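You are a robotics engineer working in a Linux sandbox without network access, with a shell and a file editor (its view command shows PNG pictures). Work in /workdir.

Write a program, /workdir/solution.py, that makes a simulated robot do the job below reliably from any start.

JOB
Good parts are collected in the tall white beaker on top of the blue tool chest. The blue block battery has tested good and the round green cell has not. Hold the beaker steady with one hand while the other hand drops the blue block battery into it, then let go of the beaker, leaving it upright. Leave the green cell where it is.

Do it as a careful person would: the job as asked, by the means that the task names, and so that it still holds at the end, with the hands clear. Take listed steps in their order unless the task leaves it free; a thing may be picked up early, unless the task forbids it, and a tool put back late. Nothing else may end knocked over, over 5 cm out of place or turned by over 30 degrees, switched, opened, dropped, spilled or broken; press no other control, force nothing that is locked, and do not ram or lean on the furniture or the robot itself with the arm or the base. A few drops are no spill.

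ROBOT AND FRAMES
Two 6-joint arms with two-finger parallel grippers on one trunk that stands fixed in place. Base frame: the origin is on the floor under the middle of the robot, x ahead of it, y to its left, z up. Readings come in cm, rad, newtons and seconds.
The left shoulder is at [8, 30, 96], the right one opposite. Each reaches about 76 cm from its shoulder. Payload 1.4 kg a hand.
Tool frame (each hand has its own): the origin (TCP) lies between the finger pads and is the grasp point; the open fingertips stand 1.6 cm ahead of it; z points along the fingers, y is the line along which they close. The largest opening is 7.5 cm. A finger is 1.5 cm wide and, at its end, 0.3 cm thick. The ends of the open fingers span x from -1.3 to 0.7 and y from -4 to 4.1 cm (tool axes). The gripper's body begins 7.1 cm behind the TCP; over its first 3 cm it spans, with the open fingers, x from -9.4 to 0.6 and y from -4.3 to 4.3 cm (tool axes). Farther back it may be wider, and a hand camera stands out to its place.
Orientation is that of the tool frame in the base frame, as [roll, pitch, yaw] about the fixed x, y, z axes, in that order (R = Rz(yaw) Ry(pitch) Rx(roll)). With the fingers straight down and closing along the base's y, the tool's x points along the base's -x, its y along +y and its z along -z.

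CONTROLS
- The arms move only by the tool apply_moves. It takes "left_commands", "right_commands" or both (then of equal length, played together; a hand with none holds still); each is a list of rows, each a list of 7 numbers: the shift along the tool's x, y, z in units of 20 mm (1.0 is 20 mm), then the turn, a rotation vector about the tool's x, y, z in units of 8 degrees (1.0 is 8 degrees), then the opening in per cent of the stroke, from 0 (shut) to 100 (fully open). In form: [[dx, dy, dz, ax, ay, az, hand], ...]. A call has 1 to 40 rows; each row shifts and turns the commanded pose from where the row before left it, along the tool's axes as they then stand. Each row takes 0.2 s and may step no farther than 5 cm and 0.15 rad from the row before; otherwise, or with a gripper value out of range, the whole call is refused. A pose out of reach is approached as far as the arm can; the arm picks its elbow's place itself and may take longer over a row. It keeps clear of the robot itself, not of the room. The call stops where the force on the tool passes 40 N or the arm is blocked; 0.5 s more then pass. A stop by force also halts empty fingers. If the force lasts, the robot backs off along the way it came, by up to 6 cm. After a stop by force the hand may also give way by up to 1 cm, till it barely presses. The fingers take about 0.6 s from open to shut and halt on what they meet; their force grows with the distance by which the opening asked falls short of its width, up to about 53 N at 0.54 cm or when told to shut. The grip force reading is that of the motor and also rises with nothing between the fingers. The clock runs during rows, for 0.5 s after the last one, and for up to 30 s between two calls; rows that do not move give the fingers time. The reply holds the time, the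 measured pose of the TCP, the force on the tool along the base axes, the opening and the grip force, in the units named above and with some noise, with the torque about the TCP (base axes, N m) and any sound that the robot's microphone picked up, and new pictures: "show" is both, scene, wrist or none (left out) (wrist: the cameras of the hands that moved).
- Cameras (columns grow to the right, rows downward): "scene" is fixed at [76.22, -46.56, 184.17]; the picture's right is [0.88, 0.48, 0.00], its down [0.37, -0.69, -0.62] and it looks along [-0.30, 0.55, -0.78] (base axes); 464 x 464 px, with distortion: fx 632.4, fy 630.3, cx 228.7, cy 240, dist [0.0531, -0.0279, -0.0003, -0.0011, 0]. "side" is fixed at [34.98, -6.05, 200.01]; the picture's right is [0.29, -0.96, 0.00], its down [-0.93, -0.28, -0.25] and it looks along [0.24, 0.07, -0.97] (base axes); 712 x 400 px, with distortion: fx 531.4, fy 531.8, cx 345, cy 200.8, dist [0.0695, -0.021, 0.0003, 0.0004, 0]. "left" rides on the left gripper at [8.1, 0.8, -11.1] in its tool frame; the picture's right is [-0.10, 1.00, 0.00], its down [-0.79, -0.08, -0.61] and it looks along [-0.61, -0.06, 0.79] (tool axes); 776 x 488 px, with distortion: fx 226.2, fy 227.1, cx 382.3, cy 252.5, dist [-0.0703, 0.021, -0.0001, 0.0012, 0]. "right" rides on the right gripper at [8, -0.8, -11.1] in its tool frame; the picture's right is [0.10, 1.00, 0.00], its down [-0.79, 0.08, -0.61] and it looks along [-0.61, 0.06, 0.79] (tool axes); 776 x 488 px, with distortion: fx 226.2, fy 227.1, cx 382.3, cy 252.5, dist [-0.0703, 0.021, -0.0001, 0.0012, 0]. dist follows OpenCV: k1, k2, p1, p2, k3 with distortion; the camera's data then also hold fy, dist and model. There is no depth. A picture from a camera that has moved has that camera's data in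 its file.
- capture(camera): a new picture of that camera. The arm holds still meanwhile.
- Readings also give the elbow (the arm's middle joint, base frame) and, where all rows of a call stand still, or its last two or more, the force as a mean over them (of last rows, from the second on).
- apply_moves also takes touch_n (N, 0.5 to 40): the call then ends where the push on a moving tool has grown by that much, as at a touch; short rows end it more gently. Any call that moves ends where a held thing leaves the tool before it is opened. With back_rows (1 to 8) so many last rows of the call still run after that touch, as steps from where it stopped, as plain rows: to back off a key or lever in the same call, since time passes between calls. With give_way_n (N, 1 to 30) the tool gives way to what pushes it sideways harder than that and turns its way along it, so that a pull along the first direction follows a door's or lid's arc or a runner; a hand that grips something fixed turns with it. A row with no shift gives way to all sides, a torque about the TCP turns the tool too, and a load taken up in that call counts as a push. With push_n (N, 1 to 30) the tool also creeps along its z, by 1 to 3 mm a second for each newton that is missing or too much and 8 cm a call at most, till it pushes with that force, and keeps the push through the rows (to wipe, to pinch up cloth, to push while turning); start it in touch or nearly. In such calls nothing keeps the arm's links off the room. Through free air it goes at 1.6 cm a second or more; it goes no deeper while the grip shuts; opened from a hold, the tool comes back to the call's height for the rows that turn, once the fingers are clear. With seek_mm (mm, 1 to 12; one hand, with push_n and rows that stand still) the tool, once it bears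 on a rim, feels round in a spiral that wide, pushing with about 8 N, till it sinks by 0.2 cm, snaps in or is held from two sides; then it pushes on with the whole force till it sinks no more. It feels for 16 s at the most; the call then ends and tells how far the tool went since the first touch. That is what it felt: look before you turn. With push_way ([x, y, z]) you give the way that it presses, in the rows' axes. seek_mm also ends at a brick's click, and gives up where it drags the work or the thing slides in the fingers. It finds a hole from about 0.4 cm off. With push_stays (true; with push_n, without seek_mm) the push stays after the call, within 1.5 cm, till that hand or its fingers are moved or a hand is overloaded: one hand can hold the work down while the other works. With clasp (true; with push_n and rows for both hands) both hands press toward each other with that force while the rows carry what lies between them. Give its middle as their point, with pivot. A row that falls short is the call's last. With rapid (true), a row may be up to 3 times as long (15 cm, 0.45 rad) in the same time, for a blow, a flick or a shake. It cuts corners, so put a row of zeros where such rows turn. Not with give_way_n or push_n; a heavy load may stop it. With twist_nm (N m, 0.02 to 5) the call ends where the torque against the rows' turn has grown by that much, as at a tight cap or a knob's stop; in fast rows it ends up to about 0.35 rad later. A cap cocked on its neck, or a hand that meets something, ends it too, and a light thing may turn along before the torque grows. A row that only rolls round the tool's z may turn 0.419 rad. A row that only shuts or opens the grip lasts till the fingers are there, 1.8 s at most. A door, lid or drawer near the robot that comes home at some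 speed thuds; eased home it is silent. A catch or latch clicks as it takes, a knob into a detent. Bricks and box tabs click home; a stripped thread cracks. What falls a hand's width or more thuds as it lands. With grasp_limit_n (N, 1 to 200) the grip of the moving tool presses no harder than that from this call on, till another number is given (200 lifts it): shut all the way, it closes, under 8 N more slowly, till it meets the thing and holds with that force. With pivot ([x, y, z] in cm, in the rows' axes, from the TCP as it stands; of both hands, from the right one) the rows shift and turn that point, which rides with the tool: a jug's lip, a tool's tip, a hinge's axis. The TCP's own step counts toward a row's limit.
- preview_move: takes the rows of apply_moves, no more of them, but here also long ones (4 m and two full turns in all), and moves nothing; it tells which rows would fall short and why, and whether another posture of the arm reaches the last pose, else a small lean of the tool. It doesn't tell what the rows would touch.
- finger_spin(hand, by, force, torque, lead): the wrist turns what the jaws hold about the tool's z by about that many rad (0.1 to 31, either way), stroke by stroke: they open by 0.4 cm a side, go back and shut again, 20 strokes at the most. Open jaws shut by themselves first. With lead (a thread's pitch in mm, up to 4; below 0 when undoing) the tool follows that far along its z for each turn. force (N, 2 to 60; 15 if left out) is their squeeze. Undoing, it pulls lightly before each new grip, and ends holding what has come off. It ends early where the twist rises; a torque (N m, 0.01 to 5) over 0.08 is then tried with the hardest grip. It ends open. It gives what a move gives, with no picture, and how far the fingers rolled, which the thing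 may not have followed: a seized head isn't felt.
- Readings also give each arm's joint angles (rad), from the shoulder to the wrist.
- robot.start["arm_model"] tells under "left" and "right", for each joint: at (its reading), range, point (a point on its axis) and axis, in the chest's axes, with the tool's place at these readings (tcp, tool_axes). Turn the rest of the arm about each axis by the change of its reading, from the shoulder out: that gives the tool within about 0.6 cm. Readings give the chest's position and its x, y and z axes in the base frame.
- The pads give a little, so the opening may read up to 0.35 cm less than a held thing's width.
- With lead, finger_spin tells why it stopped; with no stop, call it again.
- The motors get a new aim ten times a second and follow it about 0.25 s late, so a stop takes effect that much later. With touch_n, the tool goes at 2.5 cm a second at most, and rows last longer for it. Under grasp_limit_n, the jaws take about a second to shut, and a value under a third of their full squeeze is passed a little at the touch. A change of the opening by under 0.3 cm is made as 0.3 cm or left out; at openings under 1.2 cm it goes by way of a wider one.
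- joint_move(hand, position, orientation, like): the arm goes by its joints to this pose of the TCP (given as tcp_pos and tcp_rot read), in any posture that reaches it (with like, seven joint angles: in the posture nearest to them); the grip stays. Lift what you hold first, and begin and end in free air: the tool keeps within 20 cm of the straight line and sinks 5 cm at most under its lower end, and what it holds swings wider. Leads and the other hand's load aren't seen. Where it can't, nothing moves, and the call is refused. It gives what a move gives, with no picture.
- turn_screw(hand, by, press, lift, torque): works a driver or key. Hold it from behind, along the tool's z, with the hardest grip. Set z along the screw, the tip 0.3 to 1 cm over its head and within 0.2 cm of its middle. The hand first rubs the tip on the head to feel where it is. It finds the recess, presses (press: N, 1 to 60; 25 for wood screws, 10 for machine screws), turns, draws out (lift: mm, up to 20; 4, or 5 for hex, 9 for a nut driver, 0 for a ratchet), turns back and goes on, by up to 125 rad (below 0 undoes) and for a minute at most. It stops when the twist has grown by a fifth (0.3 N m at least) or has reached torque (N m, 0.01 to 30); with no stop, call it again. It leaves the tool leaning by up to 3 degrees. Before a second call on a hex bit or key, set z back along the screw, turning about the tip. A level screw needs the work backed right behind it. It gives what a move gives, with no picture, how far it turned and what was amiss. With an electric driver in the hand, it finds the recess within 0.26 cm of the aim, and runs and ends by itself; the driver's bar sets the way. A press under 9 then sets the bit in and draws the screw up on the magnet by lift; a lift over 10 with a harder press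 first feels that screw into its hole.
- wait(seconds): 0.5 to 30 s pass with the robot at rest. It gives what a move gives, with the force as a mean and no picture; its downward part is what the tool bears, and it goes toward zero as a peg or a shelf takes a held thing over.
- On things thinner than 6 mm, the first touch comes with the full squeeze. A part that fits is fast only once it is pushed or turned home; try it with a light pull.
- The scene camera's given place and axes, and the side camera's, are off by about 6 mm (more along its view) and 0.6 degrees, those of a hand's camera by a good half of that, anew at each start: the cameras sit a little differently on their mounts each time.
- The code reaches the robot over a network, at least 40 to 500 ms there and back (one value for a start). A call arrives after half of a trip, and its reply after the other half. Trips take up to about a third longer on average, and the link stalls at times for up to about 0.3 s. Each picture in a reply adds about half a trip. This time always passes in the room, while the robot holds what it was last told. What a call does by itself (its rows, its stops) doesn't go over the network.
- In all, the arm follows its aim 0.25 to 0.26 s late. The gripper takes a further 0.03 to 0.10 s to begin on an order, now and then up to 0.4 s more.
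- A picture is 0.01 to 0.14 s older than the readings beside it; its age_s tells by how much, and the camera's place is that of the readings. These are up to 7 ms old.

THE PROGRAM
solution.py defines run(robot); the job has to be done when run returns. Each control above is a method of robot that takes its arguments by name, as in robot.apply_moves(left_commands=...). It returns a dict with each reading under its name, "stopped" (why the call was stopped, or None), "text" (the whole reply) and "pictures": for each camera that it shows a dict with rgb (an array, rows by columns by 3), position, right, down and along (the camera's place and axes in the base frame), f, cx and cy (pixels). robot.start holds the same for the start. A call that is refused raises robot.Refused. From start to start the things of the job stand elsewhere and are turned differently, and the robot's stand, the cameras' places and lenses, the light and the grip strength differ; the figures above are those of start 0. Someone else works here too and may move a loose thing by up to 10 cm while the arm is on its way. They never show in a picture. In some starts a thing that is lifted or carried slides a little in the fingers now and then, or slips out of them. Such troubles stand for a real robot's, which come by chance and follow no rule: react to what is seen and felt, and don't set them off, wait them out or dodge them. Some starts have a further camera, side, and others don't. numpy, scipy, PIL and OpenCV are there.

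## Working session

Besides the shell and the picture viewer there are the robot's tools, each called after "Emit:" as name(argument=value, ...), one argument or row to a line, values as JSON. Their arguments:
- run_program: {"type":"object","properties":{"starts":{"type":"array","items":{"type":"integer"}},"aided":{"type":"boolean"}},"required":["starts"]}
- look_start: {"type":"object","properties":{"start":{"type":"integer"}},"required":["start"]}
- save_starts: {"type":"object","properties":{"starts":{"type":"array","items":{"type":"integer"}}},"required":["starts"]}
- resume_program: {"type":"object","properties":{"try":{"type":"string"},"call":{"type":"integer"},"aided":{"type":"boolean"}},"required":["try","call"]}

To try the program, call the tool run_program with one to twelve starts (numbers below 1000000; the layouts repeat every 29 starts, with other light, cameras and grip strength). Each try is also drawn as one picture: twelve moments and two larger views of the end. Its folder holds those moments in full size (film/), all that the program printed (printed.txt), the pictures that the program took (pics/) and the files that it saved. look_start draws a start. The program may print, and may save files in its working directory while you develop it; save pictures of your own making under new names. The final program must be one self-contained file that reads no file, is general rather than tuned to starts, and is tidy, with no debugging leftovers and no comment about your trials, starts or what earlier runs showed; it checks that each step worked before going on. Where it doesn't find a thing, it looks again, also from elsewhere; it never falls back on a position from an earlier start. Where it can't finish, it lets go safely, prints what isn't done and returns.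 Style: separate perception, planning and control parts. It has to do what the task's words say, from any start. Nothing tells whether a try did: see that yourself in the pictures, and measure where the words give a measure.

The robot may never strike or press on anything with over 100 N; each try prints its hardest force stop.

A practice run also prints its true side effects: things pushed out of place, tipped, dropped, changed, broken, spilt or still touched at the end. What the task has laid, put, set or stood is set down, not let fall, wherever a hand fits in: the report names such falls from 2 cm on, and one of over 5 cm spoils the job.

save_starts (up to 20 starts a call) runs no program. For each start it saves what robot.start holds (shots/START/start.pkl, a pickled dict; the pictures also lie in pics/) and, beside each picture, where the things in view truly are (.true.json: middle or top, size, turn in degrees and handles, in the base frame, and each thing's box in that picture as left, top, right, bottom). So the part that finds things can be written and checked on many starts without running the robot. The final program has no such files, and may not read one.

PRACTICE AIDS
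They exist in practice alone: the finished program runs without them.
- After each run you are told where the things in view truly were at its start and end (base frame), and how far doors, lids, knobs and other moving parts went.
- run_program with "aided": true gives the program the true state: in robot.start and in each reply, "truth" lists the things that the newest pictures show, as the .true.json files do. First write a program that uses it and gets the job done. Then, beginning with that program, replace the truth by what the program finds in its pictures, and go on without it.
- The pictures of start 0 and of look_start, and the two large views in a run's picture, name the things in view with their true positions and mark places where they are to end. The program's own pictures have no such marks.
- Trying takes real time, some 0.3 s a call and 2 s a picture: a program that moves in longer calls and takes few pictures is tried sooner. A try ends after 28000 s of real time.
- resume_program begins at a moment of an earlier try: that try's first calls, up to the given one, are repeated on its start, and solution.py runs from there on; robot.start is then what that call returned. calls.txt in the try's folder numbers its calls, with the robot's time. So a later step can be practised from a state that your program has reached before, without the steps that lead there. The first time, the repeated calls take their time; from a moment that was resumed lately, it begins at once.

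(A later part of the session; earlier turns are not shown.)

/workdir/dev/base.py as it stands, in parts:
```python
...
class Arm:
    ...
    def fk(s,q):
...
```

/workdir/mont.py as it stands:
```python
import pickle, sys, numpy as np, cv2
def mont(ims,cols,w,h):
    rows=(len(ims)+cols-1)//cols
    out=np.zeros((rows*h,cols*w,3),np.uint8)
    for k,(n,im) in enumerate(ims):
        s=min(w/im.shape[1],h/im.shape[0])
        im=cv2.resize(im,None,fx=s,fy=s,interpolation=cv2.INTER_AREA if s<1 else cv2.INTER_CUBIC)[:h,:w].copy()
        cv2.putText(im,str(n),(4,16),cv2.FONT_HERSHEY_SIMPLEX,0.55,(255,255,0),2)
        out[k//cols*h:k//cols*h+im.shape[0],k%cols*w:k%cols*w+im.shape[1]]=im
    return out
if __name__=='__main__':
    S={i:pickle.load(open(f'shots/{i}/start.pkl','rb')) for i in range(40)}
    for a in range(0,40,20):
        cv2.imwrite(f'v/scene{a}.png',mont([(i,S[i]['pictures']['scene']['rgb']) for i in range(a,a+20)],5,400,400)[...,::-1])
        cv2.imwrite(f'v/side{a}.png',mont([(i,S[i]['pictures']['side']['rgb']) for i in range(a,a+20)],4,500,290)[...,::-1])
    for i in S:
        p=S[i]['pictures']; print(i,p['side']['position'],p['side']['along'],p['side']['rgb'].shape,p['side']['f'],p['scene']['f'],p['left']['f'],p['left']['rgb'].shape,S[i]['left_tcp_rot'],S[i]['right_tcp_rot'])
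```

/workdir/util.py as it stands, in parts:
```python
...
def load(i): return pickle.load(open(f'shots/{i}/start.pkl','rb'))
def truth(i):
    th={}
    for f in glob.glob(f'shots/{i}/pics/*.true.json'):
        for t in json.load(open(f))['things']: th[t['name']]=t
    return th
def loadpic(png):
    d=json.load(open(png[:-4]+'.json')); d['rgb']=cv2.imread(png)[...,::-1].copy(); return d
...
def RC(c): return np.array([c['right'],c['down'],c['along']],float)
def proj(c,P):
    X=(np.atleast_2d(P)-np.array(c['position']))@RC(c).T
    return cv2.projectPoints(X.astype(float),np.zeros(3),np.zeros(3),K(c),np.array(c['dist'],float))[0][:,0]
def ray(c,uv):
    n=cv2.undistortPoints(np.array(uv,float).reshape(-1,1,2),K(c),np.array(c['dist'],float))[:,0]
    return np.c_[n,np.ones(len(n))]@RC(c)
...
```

Emit:
run_program(
  starts=[0],
  aided=true,
)

```text
start 0: the program ran to its end; ended at 45 s after 23 calls; force stops 0; side effects: none; picture: runs/003_start0/film.png
truly, at the start (base frame, cm): block battery middle [65.2, -7.9, 98.4], turned -64.0 degrees; water beaker middle [61.7, 3.1, 102.5], turned 5.0 degrees; rechargeable cell middle [60.0, 14.9, 96.7], turned -90.0 degrees; top tool chest drawer middle [66.1, 5.0, 87.2], slid to 0.0 (shut 0.0, open 37.5); second tool chest drawer middle [66.1, 5.0, 77.9], slid to 0.0 (shut 0.0, open 37.5); third tool chest drawer middle [66.1, 5.0, 68.5], slid to 0.0 (shut 0.0, open 37.5)
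truly, at the end (base frame, cm): block battery middle [65.2, -7.9, 98.4], turned -64.0 degrees; water beaker middle [61.7, 3.1, 102.5], turned 5.0 degrees; rechargeable cell middle [60.0, 14.9, 96.7], turned -90.0 degrees; top tool chest drawer middle [66.1, 5.0, 87.2], slid to 0.0 (shut 0.0, open 37.5); disc drive middle [85.9, -18.0, 98.0], turned -95.0 degrees; second tool chest drawer middle [66.1, 5.0, 77.9], slid to 0.0 (shut 0.0, open 37.5); console top shell middle [83.0, 17.9, 97.9], turned -87.0 degrees; third tool chest drawer middle [66.1, 5.0, 68.5], slid to 0.0 (shut 0.0, open 37.5)
truly, parts that move: top tool chest drawer slides from 0 (shut) to 375 (open) mm: 0 at the start, 0 to 0 on the way, 0 at the end; second tool chest drawer slides from 0 (shut) to 375 (open) mm: 0 at the start, 0 to 0 on the way, 0 at the end; third tool chest drawer slides from 0 (shut) to 375 (open) mm: 0 at the start, 0 to 0 on the way, 0 at the end
, 0.0, -1.2] w 7.5 0.1 None
10.1 right pos [ 39.94 -25.18 119.37] err [-0.06 -0.18 -0.63] rot [-0.2  1.2 -0.3] F [1.1, -0.6, -0.4] w 7.5 0.0 None
11.3 right pos [ 39.94 -25.18 119.38] err [-0.06 -0.18 -0.62] rot [-0.2  1.2 -0.2] F [0.7, -0.7, 0.2] w 7.5 0.1 None
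12.5 right pos [ 39.94 -25.17 119.39] err [-0.06 -0.17 -0.61] rot [-0.2  1.2 -0.2] F [-0.5, -0.2, 0.0] w 7.5 0.2 None
14.5 right pos [ 41.99  -8.14 122.05] err [-0.01 -0.14  0.05] rot [0.1 0.  0.4] F [-2.8, -5.9, -8.3] w 7.5 0.0 None
17.5 left pos [ 39.95  11.93 126.05] err [-0.05 -0.07  0.05] rot [0.3 0.1 0.3] F [2.6, -0.2, 4.9] w 7.5 0.0 None
time: 17.5
left_tcp_pos: [39.95, 11.93, 126.05]
left_tcp_rot: [-3.138, 1.478, 1.754]
left_force: [2.6, -0.2, 4.9]
left_ft_torque: [0.1, 0.06, 0.08]
left_gripper_width: 7.5
left_grip_force: 0.0
left_joint angles: [0.07, 0.005, 0.0, 1.304, 0.621, 0.265, -0.347]
left_elbow: [8.12, 29.8, 122.4]
right_tcp_pos: [41.98, -8.13, 122.07]
right_tcp_rot: [3.133, 1.049, 3.139]
right_force: [0.3, 0.5, -0.6]
right_ft_torque: [-0.02, 0.01, 0.07]
right_gripper_width: 7.5
right_grip_force: 0.0
right_joint angles: [0.742, 0.218, 0.0, 0.855, 1.157, 2.19, 0.428]
right_elbow: [11.71, -24.79, 121.79]
left joints allow a turn about the tool's z of: [1.745, -2.443]
chest position: [-0.02, -0.0, 96.0]
chest axes: [[1.0, 0.0, 0.0], [0.0, 1.0, 0.0], [0.0, 0.0, 1.0]]
19.6 right pos [ 42.01  -8.14 121.91] err [ 0.01 -0.14 -0.09] rot [0.  0.1 0.1] F [-2.4, -2.0, -3.9] w 0.0 36.6 None
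23.5 right pos [ 42.08  -7.9  121.73] err [ 0.08  0.1  -0.27] rot [-0.7  0.6  0.3] F [1.3, 2.9, 4.5] w 0.0 36.9 None
25.6 right pos [ 42.1   -7.89 121.73] err [ 0.1   0.11 -0.27] rot [-0.5  0.5  0.2] F [1.3, 1.5, 1.5] w 7.46 0.0 None
32.3 right pos [ 42.13  -8.16 122.09] err [ 0.13 -0.16  0.09] rot [ 0.6 -0.1 -0.2] F [1.7, 4.0, 3.1] w 7.46 0.1 None
dict_keys(['stopped', 'text', 'taken', 'truth', 'pictures']) taken
36.1 right pos [ 41.99  -8.07 122.04] err [-0.01 -0.07  0.04] rot [-0.2 -0.1  0.2] F [-4.5, -4.2, -8.4] w 7.46 0.1 None
39.1 left pos [ 40.22  25.   120.05] err [0.22 0.   0.05] rot [ 0.3 -0.2 -0.3] F [0.3, 0.9, -1.2] w 7.5 0.1 None
40.7 right pos [ 52.1  -11.98 113.77] err [ 0.1   0.02 -0.23] rot [-0.2  0.7 -0.2] F [8.2, 2.8, 5.0] w 7.46 0.1 None
42.2 right pos [ 56.92 -10.02 106.64] err [-0.08 -0.02  0.64] rot [ 0.2 -0.2 -0.1] F [-2.9, -0.6, -0.2] w 7.46 0.1 None
44.5 left pos [ 53.83  11.32 115.96] err [-0.17  0.32 -0.04] rot [0.2 0.4 0.6] F [-8.6, 3.1, -6.0] w 7.5 0.0 None
every row is in reach
```

```bash
cd /workdir; ls runs/003_start0 runs/003_start0/pics | tr '\n' ' '; head -5 runs/003_start0/printed.txt | cut -c1-200; python3 -c "
from util import *
fs=sorted(glob.glob('runs/003_start0/pics/*_left.png'))[1:]
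ims=[(f[-12:-4],(255*(loadpic(f)['rgb']/255.)**0.7).astype(np.uint8)) for f in fs]
cv2.imwrite('v/a.png',mont(ims,2,776,488)[...,::-1])
"
```

```text
runs/003_start0: calls.txt film film.png log.pkl pics printed.txt solution.py  runs/003_start0/pics: 000_left.json 000_left.png 000_right.json 000_right.png 000_scene.json 000_scene.png 000_side.json 000_side.png 011_left.json 011_left.png 011_scene.json 011_scene.png 012_right.json 012_right.png 013_left.json 013_left.png 016_left.json 016_left.png 017_right.json 017_right.png 018_left.json 018_left.png 021_left.json 021_left.png 025_right.json 025_right.png 025_scene.json 025_scene.png 026_right.json 026_right.png 027_left.json 027_left.png 027_scene.json 027_scene.png 1.7 left pos [35.09 30.01 95.32] err [ 0.23  0.05 -0.28] rot [ 0.   0.2 -0.1] F [4.2, 0.7, 1.3] w 7.5 0.0 None
3.3 right pos [ 34.97 -30.36  95.17] err [ 0.25 -0.07 -0.3 ] rot [ 0.   0.2 -0.2] F [6.7, 0.3, 1.0] w 7.5 0.0 None
time: 3.3
left_tcp_pos: [35.09, 30.0, 95.32]
left_tcp_rot: [3.135, 0.005, 3.129]
```

View /workdir/v/a.png

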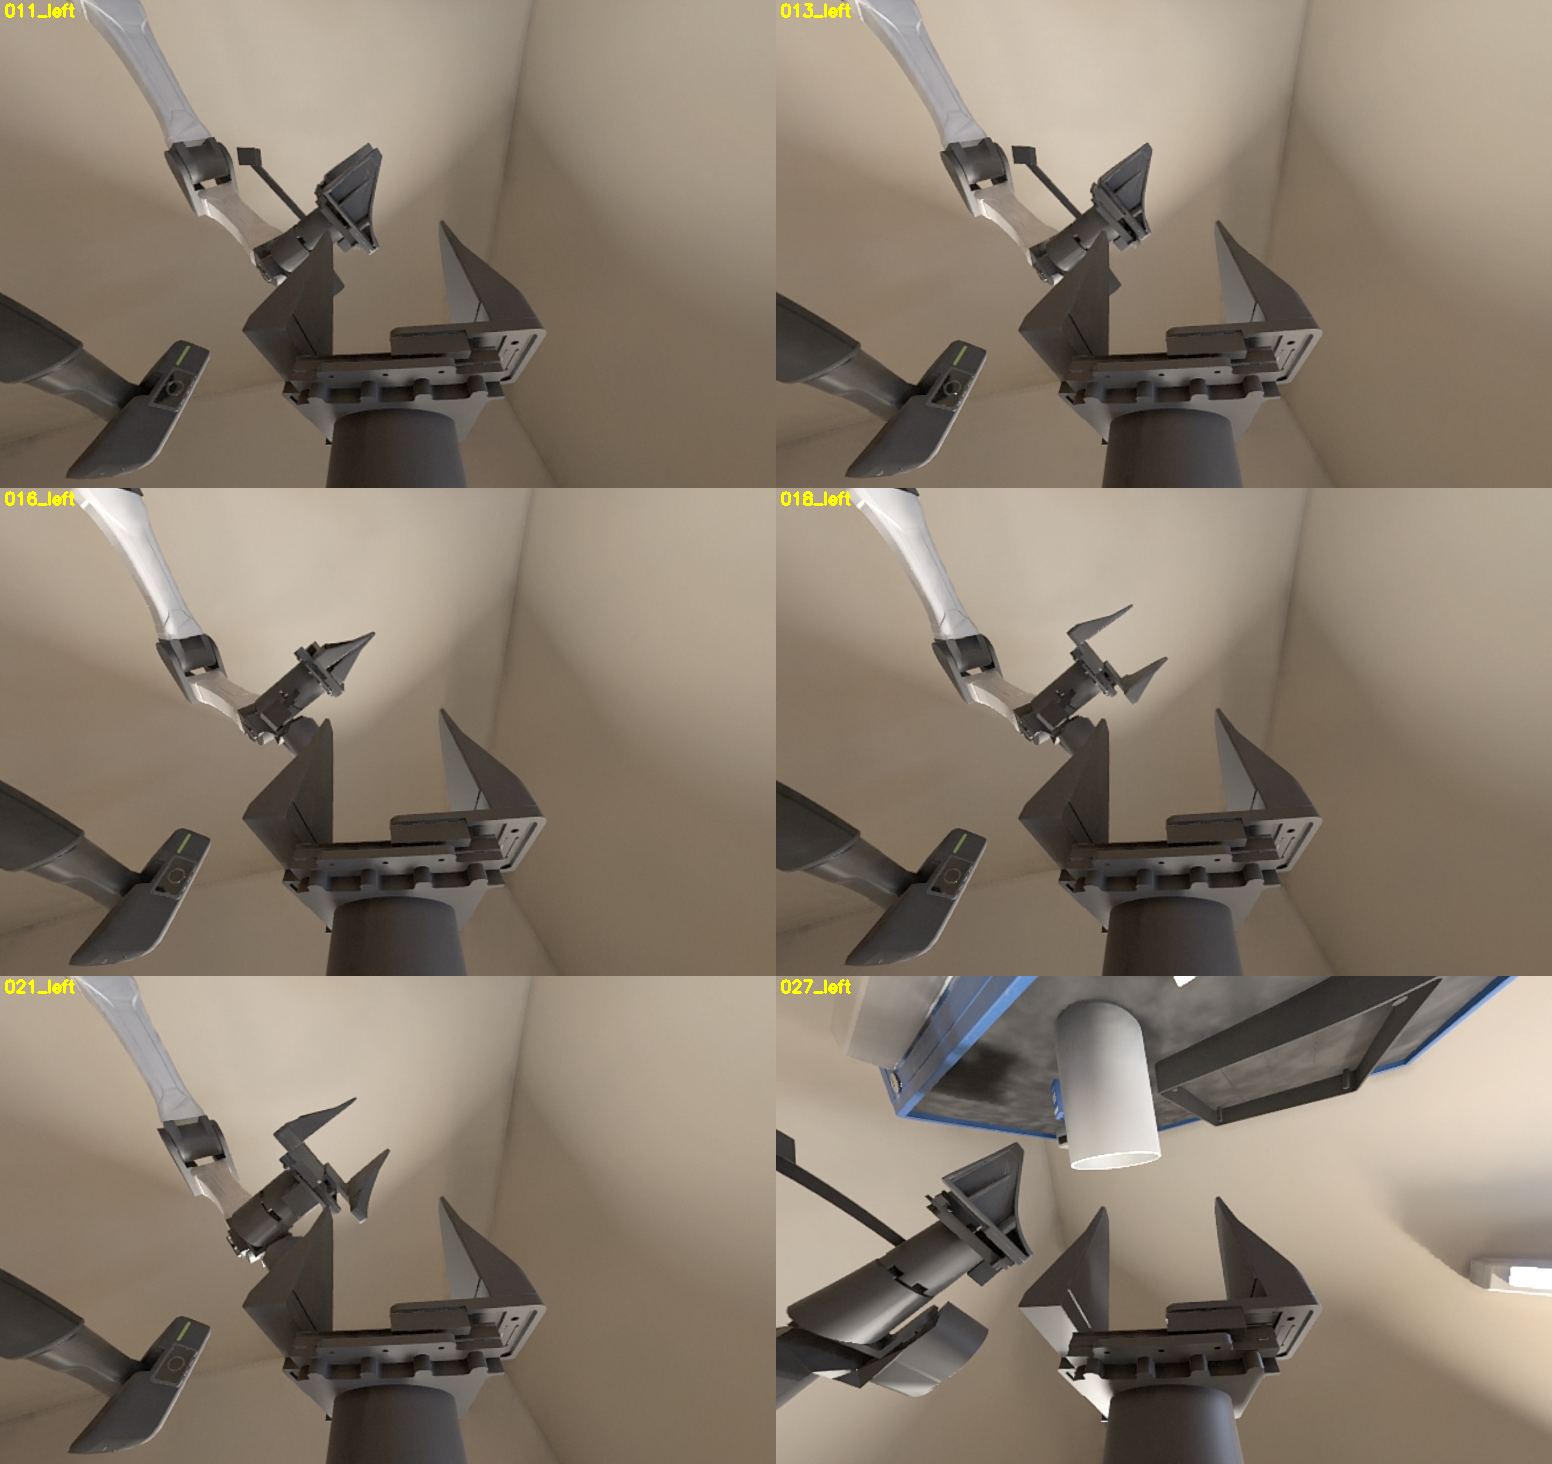

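```bash
cd /workdir; python3 -c "
from util import *
th=truth(0)
def draw(c):
    im=c['rgb'].copy(); b=np.array(th['water beaker']['centre'])
    t=np.linspace(0,2*np.pi,40)
    for z in (96,109):
        for u,v in proj(c,np.c_[b[0]+4.75*np.cos(t),b[1]+4.75*np.sin(t),0*t+z]): cv2.circle(im,(int(round(u)),int(round(v))),1,(255,0,0),-1)
    b=th['block battery']; a=np.radians(b['yaw']); R=np.array([[np.cos(a),-np.sin(a),0],[np.sin(a),np.cos(a),0],[0,0,1]])
    C=np.array([[x,y,z] for x in(-1,1) for y in(-1,1) for z in(-1,1)])*np.array(b['size'])/2@R.T+b['centre']
    for u,v in proj(c,C): cv2.circle(im,(int(round(u)),int(round(v))),1,(0,255,0),-1)
    return im
ims=[(f,draw(loadpic('runs/003_start0/pics/'+f+'.png'))) for f in ('025_right','026_right','027_left','027_scene')]
cv2.imwrite('v/a.png',mont(ims,2,776,488)[...,::-1])
"
```

```text
(no output)
```

View /workdir/v/a.png

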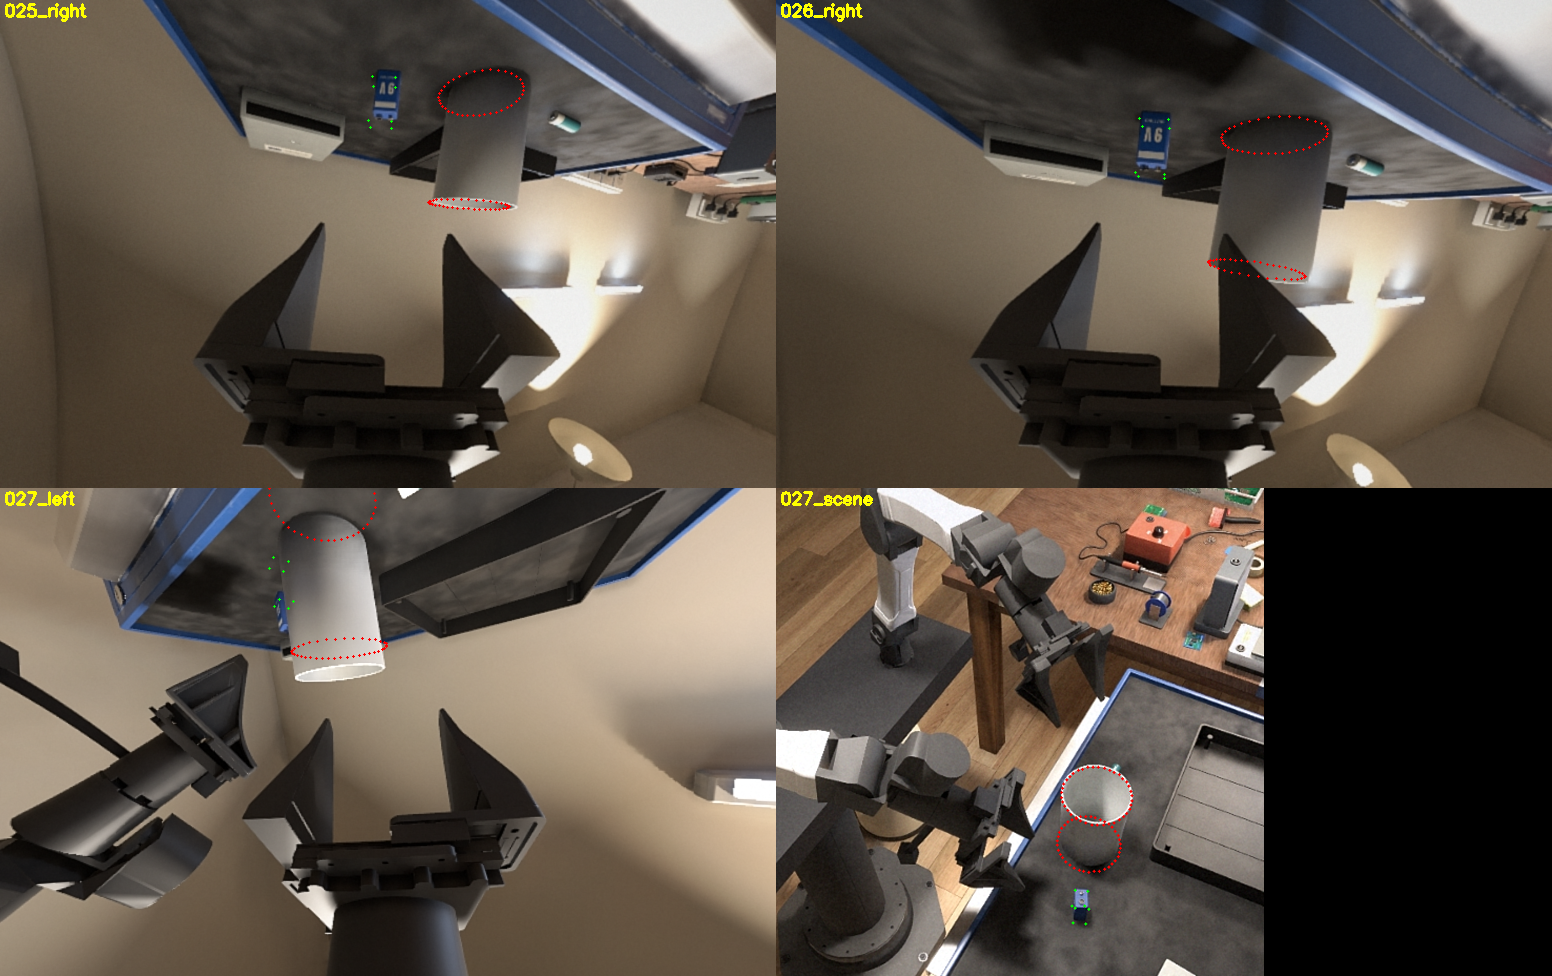

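```bash
cd /workdir; python3 -c "
from util import *
def L(f,x0,y0,x1,y1): return (f,(255*(loadpic('runs/003_start0/pics/'+f+'.png')['rgb'][y0:y1,x0:x1]/255.)**0.7).astype(np.uint8))
ims=[L('026_right',338,100,418,180),L('025_right',345,58,425,138),L('027_left',250,15,440,205),L('025_right',400,55,570,225),L('027_left',130,150,290,310),L('018_left',270,95,410,235)]
cv2.imwrite('v/a.png',mont(ims,3,480,480)[...,::-1])
"
```

```text
(no output)
```

View /workdir/v/a.png

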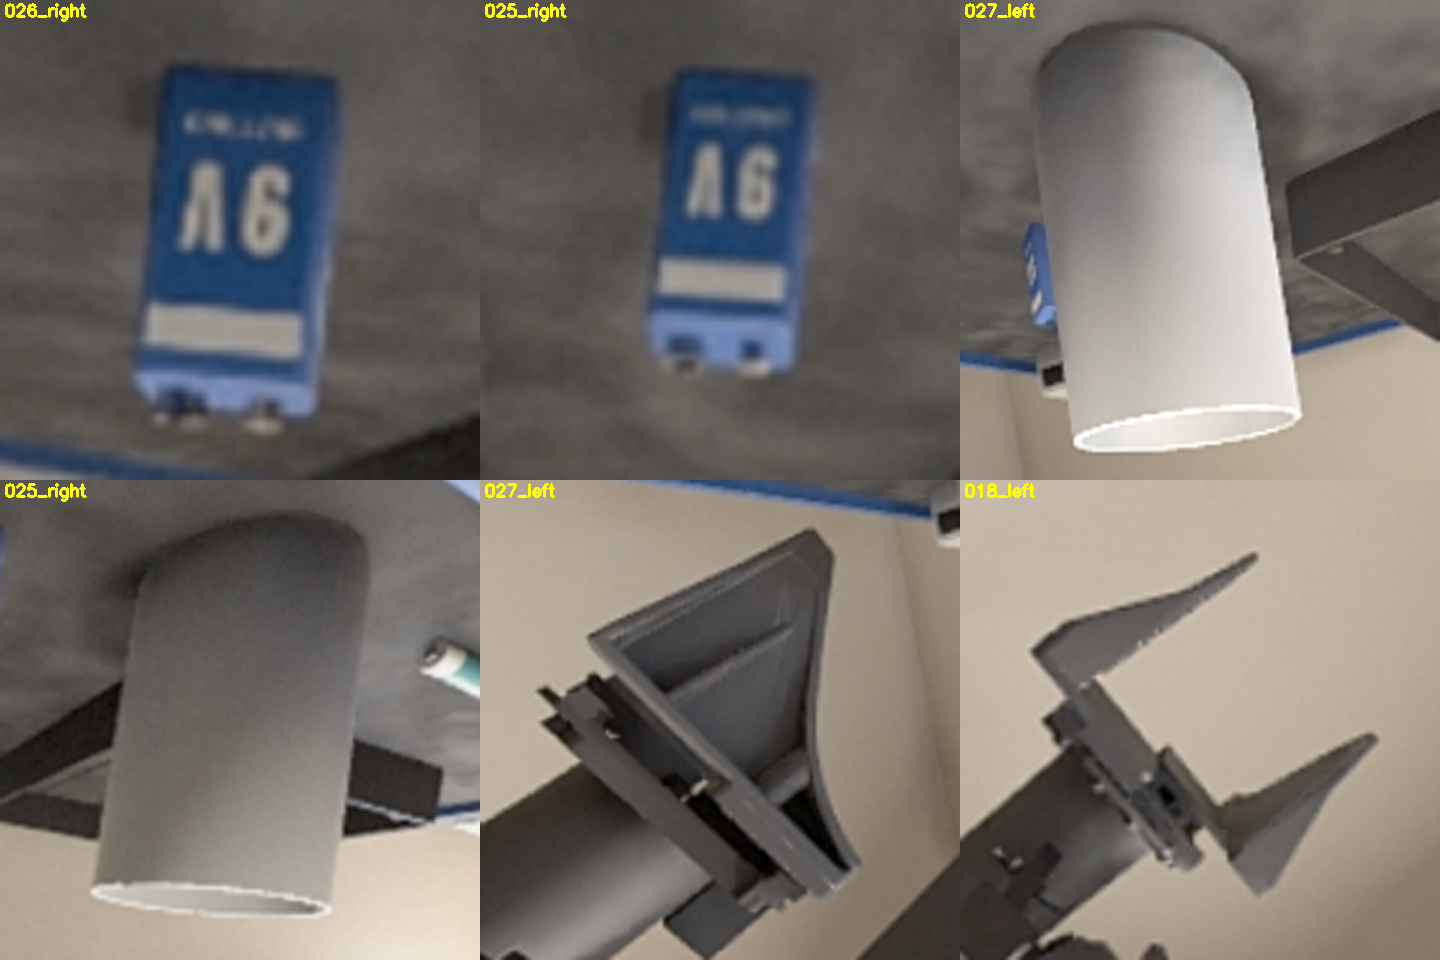

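```bash
cd /workdir; python3 -c "
from util import *
c=loadpic('runs/003_start0/pics/026_right.png')
im=(255*(c['rgb']/255.)**0.5).astype(np.uint8)
def grid(im,x0,y0,x1,y1,s,g=20):
    o=cv2.resize(im[y0:y1,x0:x1],None,fx=s,fy=s,interpolation=cv2.INTER_CUBIC)
    for x in range(-(-x0//g)*g,x1,g): o[::4,int((x-x0+.5)*s)]=(255,255,0); cv2.putText(o,str(x),(int((x-x0)*s),12),0,.4,(255,0,0))
    for y in range(-(-y0//g)*g,y1,g): o[int((y-y0+.5)*s),::4]=(255,255,0); cv2.putText(o,str(y),(0,int((y-y0)*s)),0,.4,(255,0,0))
    return o
a=grid((255*(loadpic('runs/003_start0/pics/017_right.png')['rgb']/255.)**0.6).astype(np.uint8),180,210,580,488,2.5)
b=grid((255*(loadpic('runs/003_start0/pics/012_right.png')['rgb']/255.)**0.6).astype(np.uint8),280,210,480,488,2.5)
cv2.imwrite('v/a.png',np.hstack([a,b])[...,::-1])
"
```

```text
(no output)
```

View /workdir/v/a.png

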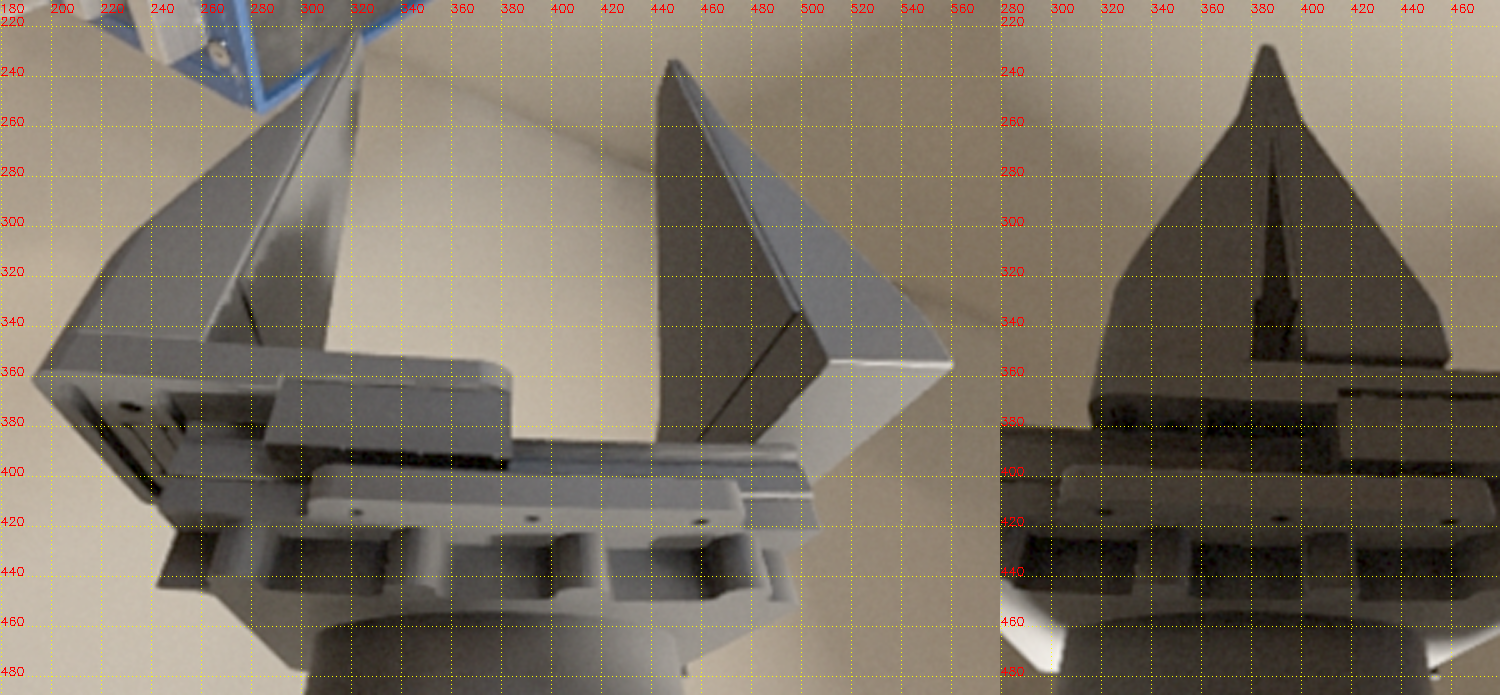

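```bash
cd /workdir; cat > t1.py <<'E'
from util import *
from scipy.spatial.transform import Rotation as Rot
np.set_printoptions(precision=3,suppress=True,linewidth=200)
for h in ('left','right'):
    A=[]
    for i in range(40):
        s=load(i); c=s['pictures'][h]; R=Rot.from_euler('xyz',s[h+'_tcp_rot']).as_matrix()
        A.append(np.r_[R.T@(c['position']-s[h+'_tcp_pos']),(RC(c)@R).ravel()])
    A=np.array(A); print(h,A.mean(0),A.std(0))
c=dict(s['pictures']['right']); m=A.mean(0); c['position']=m[:3]; c['right'],c['down'],c['along']=m[3:].reshape(3,3)
def tri(a,b,dy):
    r1=ray(c,a)[0]; r2=ray(c,b)[0]; t=np.linalg.lstsq(np.c_[r1,-r2],[0,dy,0],rcond=None)[0]; return c['position']+r1*t[0]
print('base+',tri((560,355),(459,354),3.73)); print('base-',tri((193,361),(315,371),-3.73)); print('knee-',tri((227,309),(326,323),-3.73))
print('tip-',tri((323.5,223.5),(384,227.6),-3.73),'tip+',tri((448.5,233.7),(388,228),3.73))
def ony(uv,y): r=ray(c,uv)[0]; return c['position']+r*(y-c['position'][1])/r[1]
for uv in [(446,234),(442,248),(442,300),(443,340),(443,384),(499,335),(511,354),(475,290)]: print(uv,ony(uv,3.75))
print(proj(c,[[0,0,0],[0.6,3.9,1.6],[0.6,-3.9,1.6],[0,0,1.6]]))
E
python3 t1.py
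```

```text
left [  8.049   0.779 -11.184  -0.097   0.995  -0.     -0.787  -0.077  -0.612  -0.609  -0.06    0.791] [0.056 0.076 0.019 0.001 0.    0.001 0.001 0.001 0.001 0.001 0.001 0.001]
right [  8.056  -0.78  -11.046   0.098   0.995  -0.     -0.787   0.077  -0.612  -0.609   0.06    0.791] [0.059 0.049 0.025 0.001 0.    0.001 0.001 0.001 0.001 0.001 0.001 0.001]
base+ [ 1.178  6.193 -7.215]
base- [ 0.935 -5.876 -7.903]
knee- [ 0.924 -5.871 -5.925]
tip- [ 0.696 -3.686  0.949] tip+ [0.967 3.986 0.544]
(446, 234) [1.066 3.75  0.324]
(442, 248) [0.068 3.75  0.255]
(442, 300) [-1.911  3.75  -2.238]
(443, 340) [-3.129  3.75  -4.116]
(443, 384) [-4.489  3.75  -5.944]
(499, 335) [ 1.783  3.75  -6.895]
(511, 354) [ 1.953  3.75  -7.655]
(475, 290) [ 1.52   3.75  -4.619]
[[382.134 246.537]
 [442.001 229.474]
 [322.353 219.324]
 [382.149 232.182]]
```

```bash
cd /workdir; cat > t2.py <<'E'
from util import *
exec(open('dev/base.py').read())
FR=[(0.9,.2,.7,[0]),(-.3,.25,.7,[0,-1]),(-1.7,.4,.75,[-.1,-1.2,-2.3]),(-3.2,.7,.95,[-.3,-2,-3.6]),(-4.7,1.05,1.2,[-.5,-2.2,-3.9,-5.5]),(-6.2,1.15,1.35,[-.6,-2.5,-4.4,-6.3,-8.2])]
def spheres(A,q,w):
    p,R,(S,E,J,W,v)=A.fk(q); u=(W-J)/7.4
    L=[(x,s*(w/2+t),z,r) for s in(-1,1) for z,t,r,xs in FR for x in xs]
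    L+=[(x,y,-8.5,1.7) for x in(-.8,-3.2,-5.6,-8) for y in(-3,-1,1,3)]+[(-8.3,0,-10.8,1.7)]+[(-4.4,0,z,3.2) for z in(-11,-14,-17)]
    L+=[(x,A.sign*.8*(x+4.4)/13,-13.3+.1*(x+4.4),.8) for x in(0,1.6,3.2,4.8,6.4)]+[(8.7,A.sign*.85,-12,1.8)]
    L=np.array(L); C=list(L[:,:3]@R.T+p); r=list(L[:,3])
    C+=[W-4.5*v,W-7*v,W-5*v-3.5*u,J]; r+=[3.4,3.4,2.8,4]
    f=(J-E)/25.226; n=np.cross(u,v); up=np.cross(f,n)
    C+=[E+(J-E)*t+up*5.5*(1-t) for t in(.15,.35,.55,.75)]+[E]+[S+(E-S)*t for t in(.25,.5,.75)]; r+=[3.6]*4+[4.5]+[3.6]*3
    return np.array(C),np.array(r)
ims=[]
for i,h in((1,'right'),(6,'right'),(19,'right'),(16,'right'),(2,'left'),(14,'right')):
    s=load(i); c=s['pictures']['scene']; A=Arm(h); q=np.delete(s[h+'_joint angles'],2); C,r=spheres(A,q,7.5)
    uv=proj(c,C); d=(C-c['position'])@c['along']; im=cv2.resize((255*(c['rgb']/255.)**.7).astype(np.uint8),None,fx=2,fy=2,interpolation=cv2.INTER_CUBIC)
    m=np.zeros(im.shape[:2],np.uint8)
    for (a,b),rr in zip(uv,r*c['f']/d): cv2.circle(m,(int(a*2+1),int(b*2+1)),int(rr*2),255,-1)
    cv2.drawContours(im,cv2.findContours(m,cv2.RETR_LIST,1)[0],-1,(0,255,0),1)
    x,y=np.clip((uv[55]*2).astype(int)-[200,240],0,928-440); ims.append((i,im[y:y+440,x:x+440]))
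cv2.imwrite('v/a.png',mont(ims,3,440,440)[...,::-1])
E
python3 t2.py
```

```text
(no output)
```

View /workdir/v/a.png

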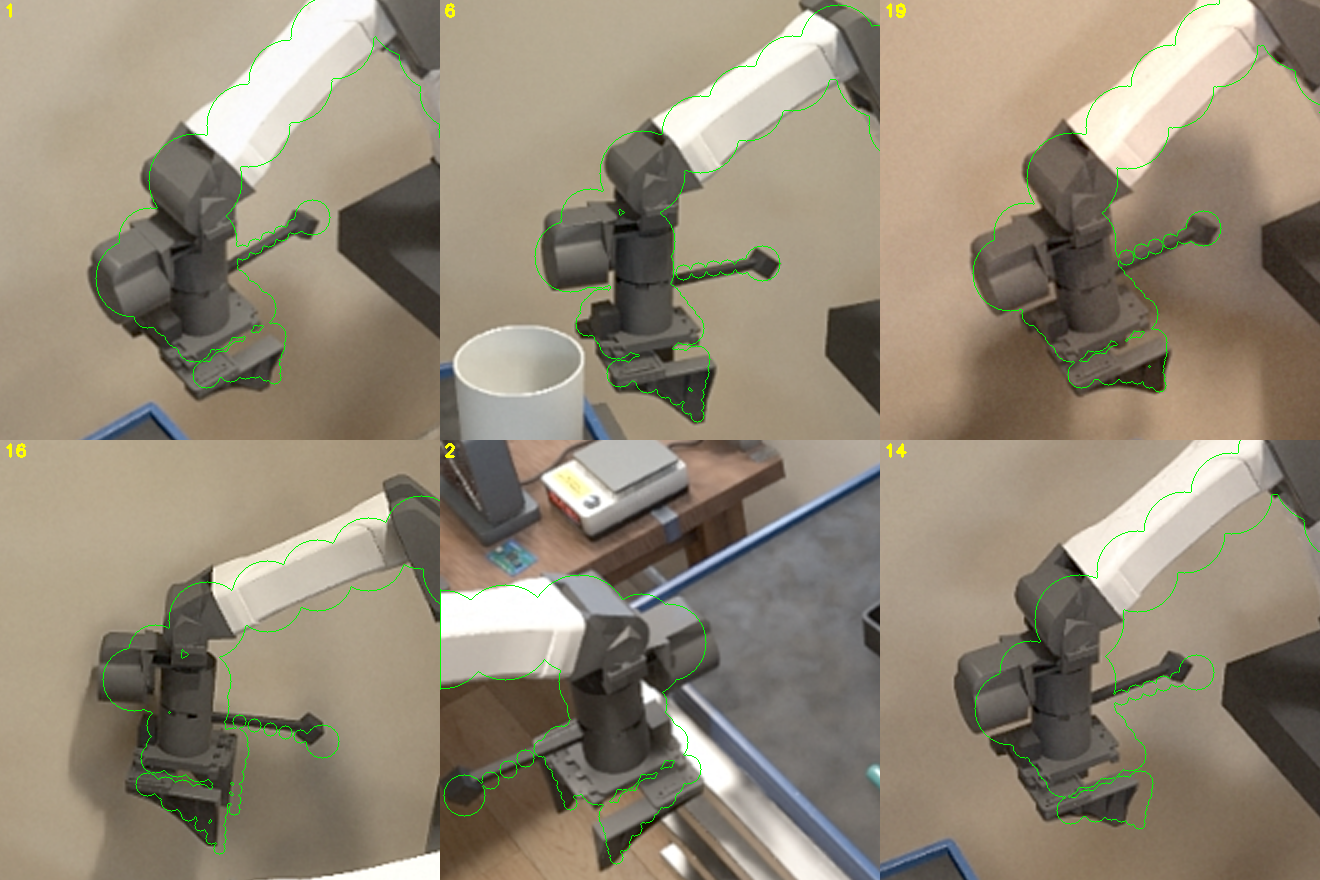

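```bash
cd /workdir; cat > t3.py <<'E'
from util import *
ims=[];ms=[]
for i in range(40):
    s=load(i); b=truth(i)['block battery']
    for cam in('scene','side'):
        c=s['pictures'][cam]; u,v=proj(c,b['centre'])[0].astype(int); im=np.pad(c['rgb'],((40,40),(40,40),(0,0)))[v+40-28:v+40+28,u+40-28:u+40+28]
        ims.append((i,im)); f=cv2.GaussianBlur(im.astype(np.float32),(0,0),.7); bl=(f[...,2]-f[...,0])/(f[...,2]+f[...,0]+20)
        ms.append((i,cv2.applyColorMap(np.clip(bl*500+50,0,255).astype(np.uint8),cv2.COLORMAP_TURBO)[...,::-1]))
cv2.imwrite('v/a.png',np.vstack([mont(ims,16,100,100),mont(ms,16,100,100)])[...,::-1])
E
python3 t3.py
```

```text
(no output)
```

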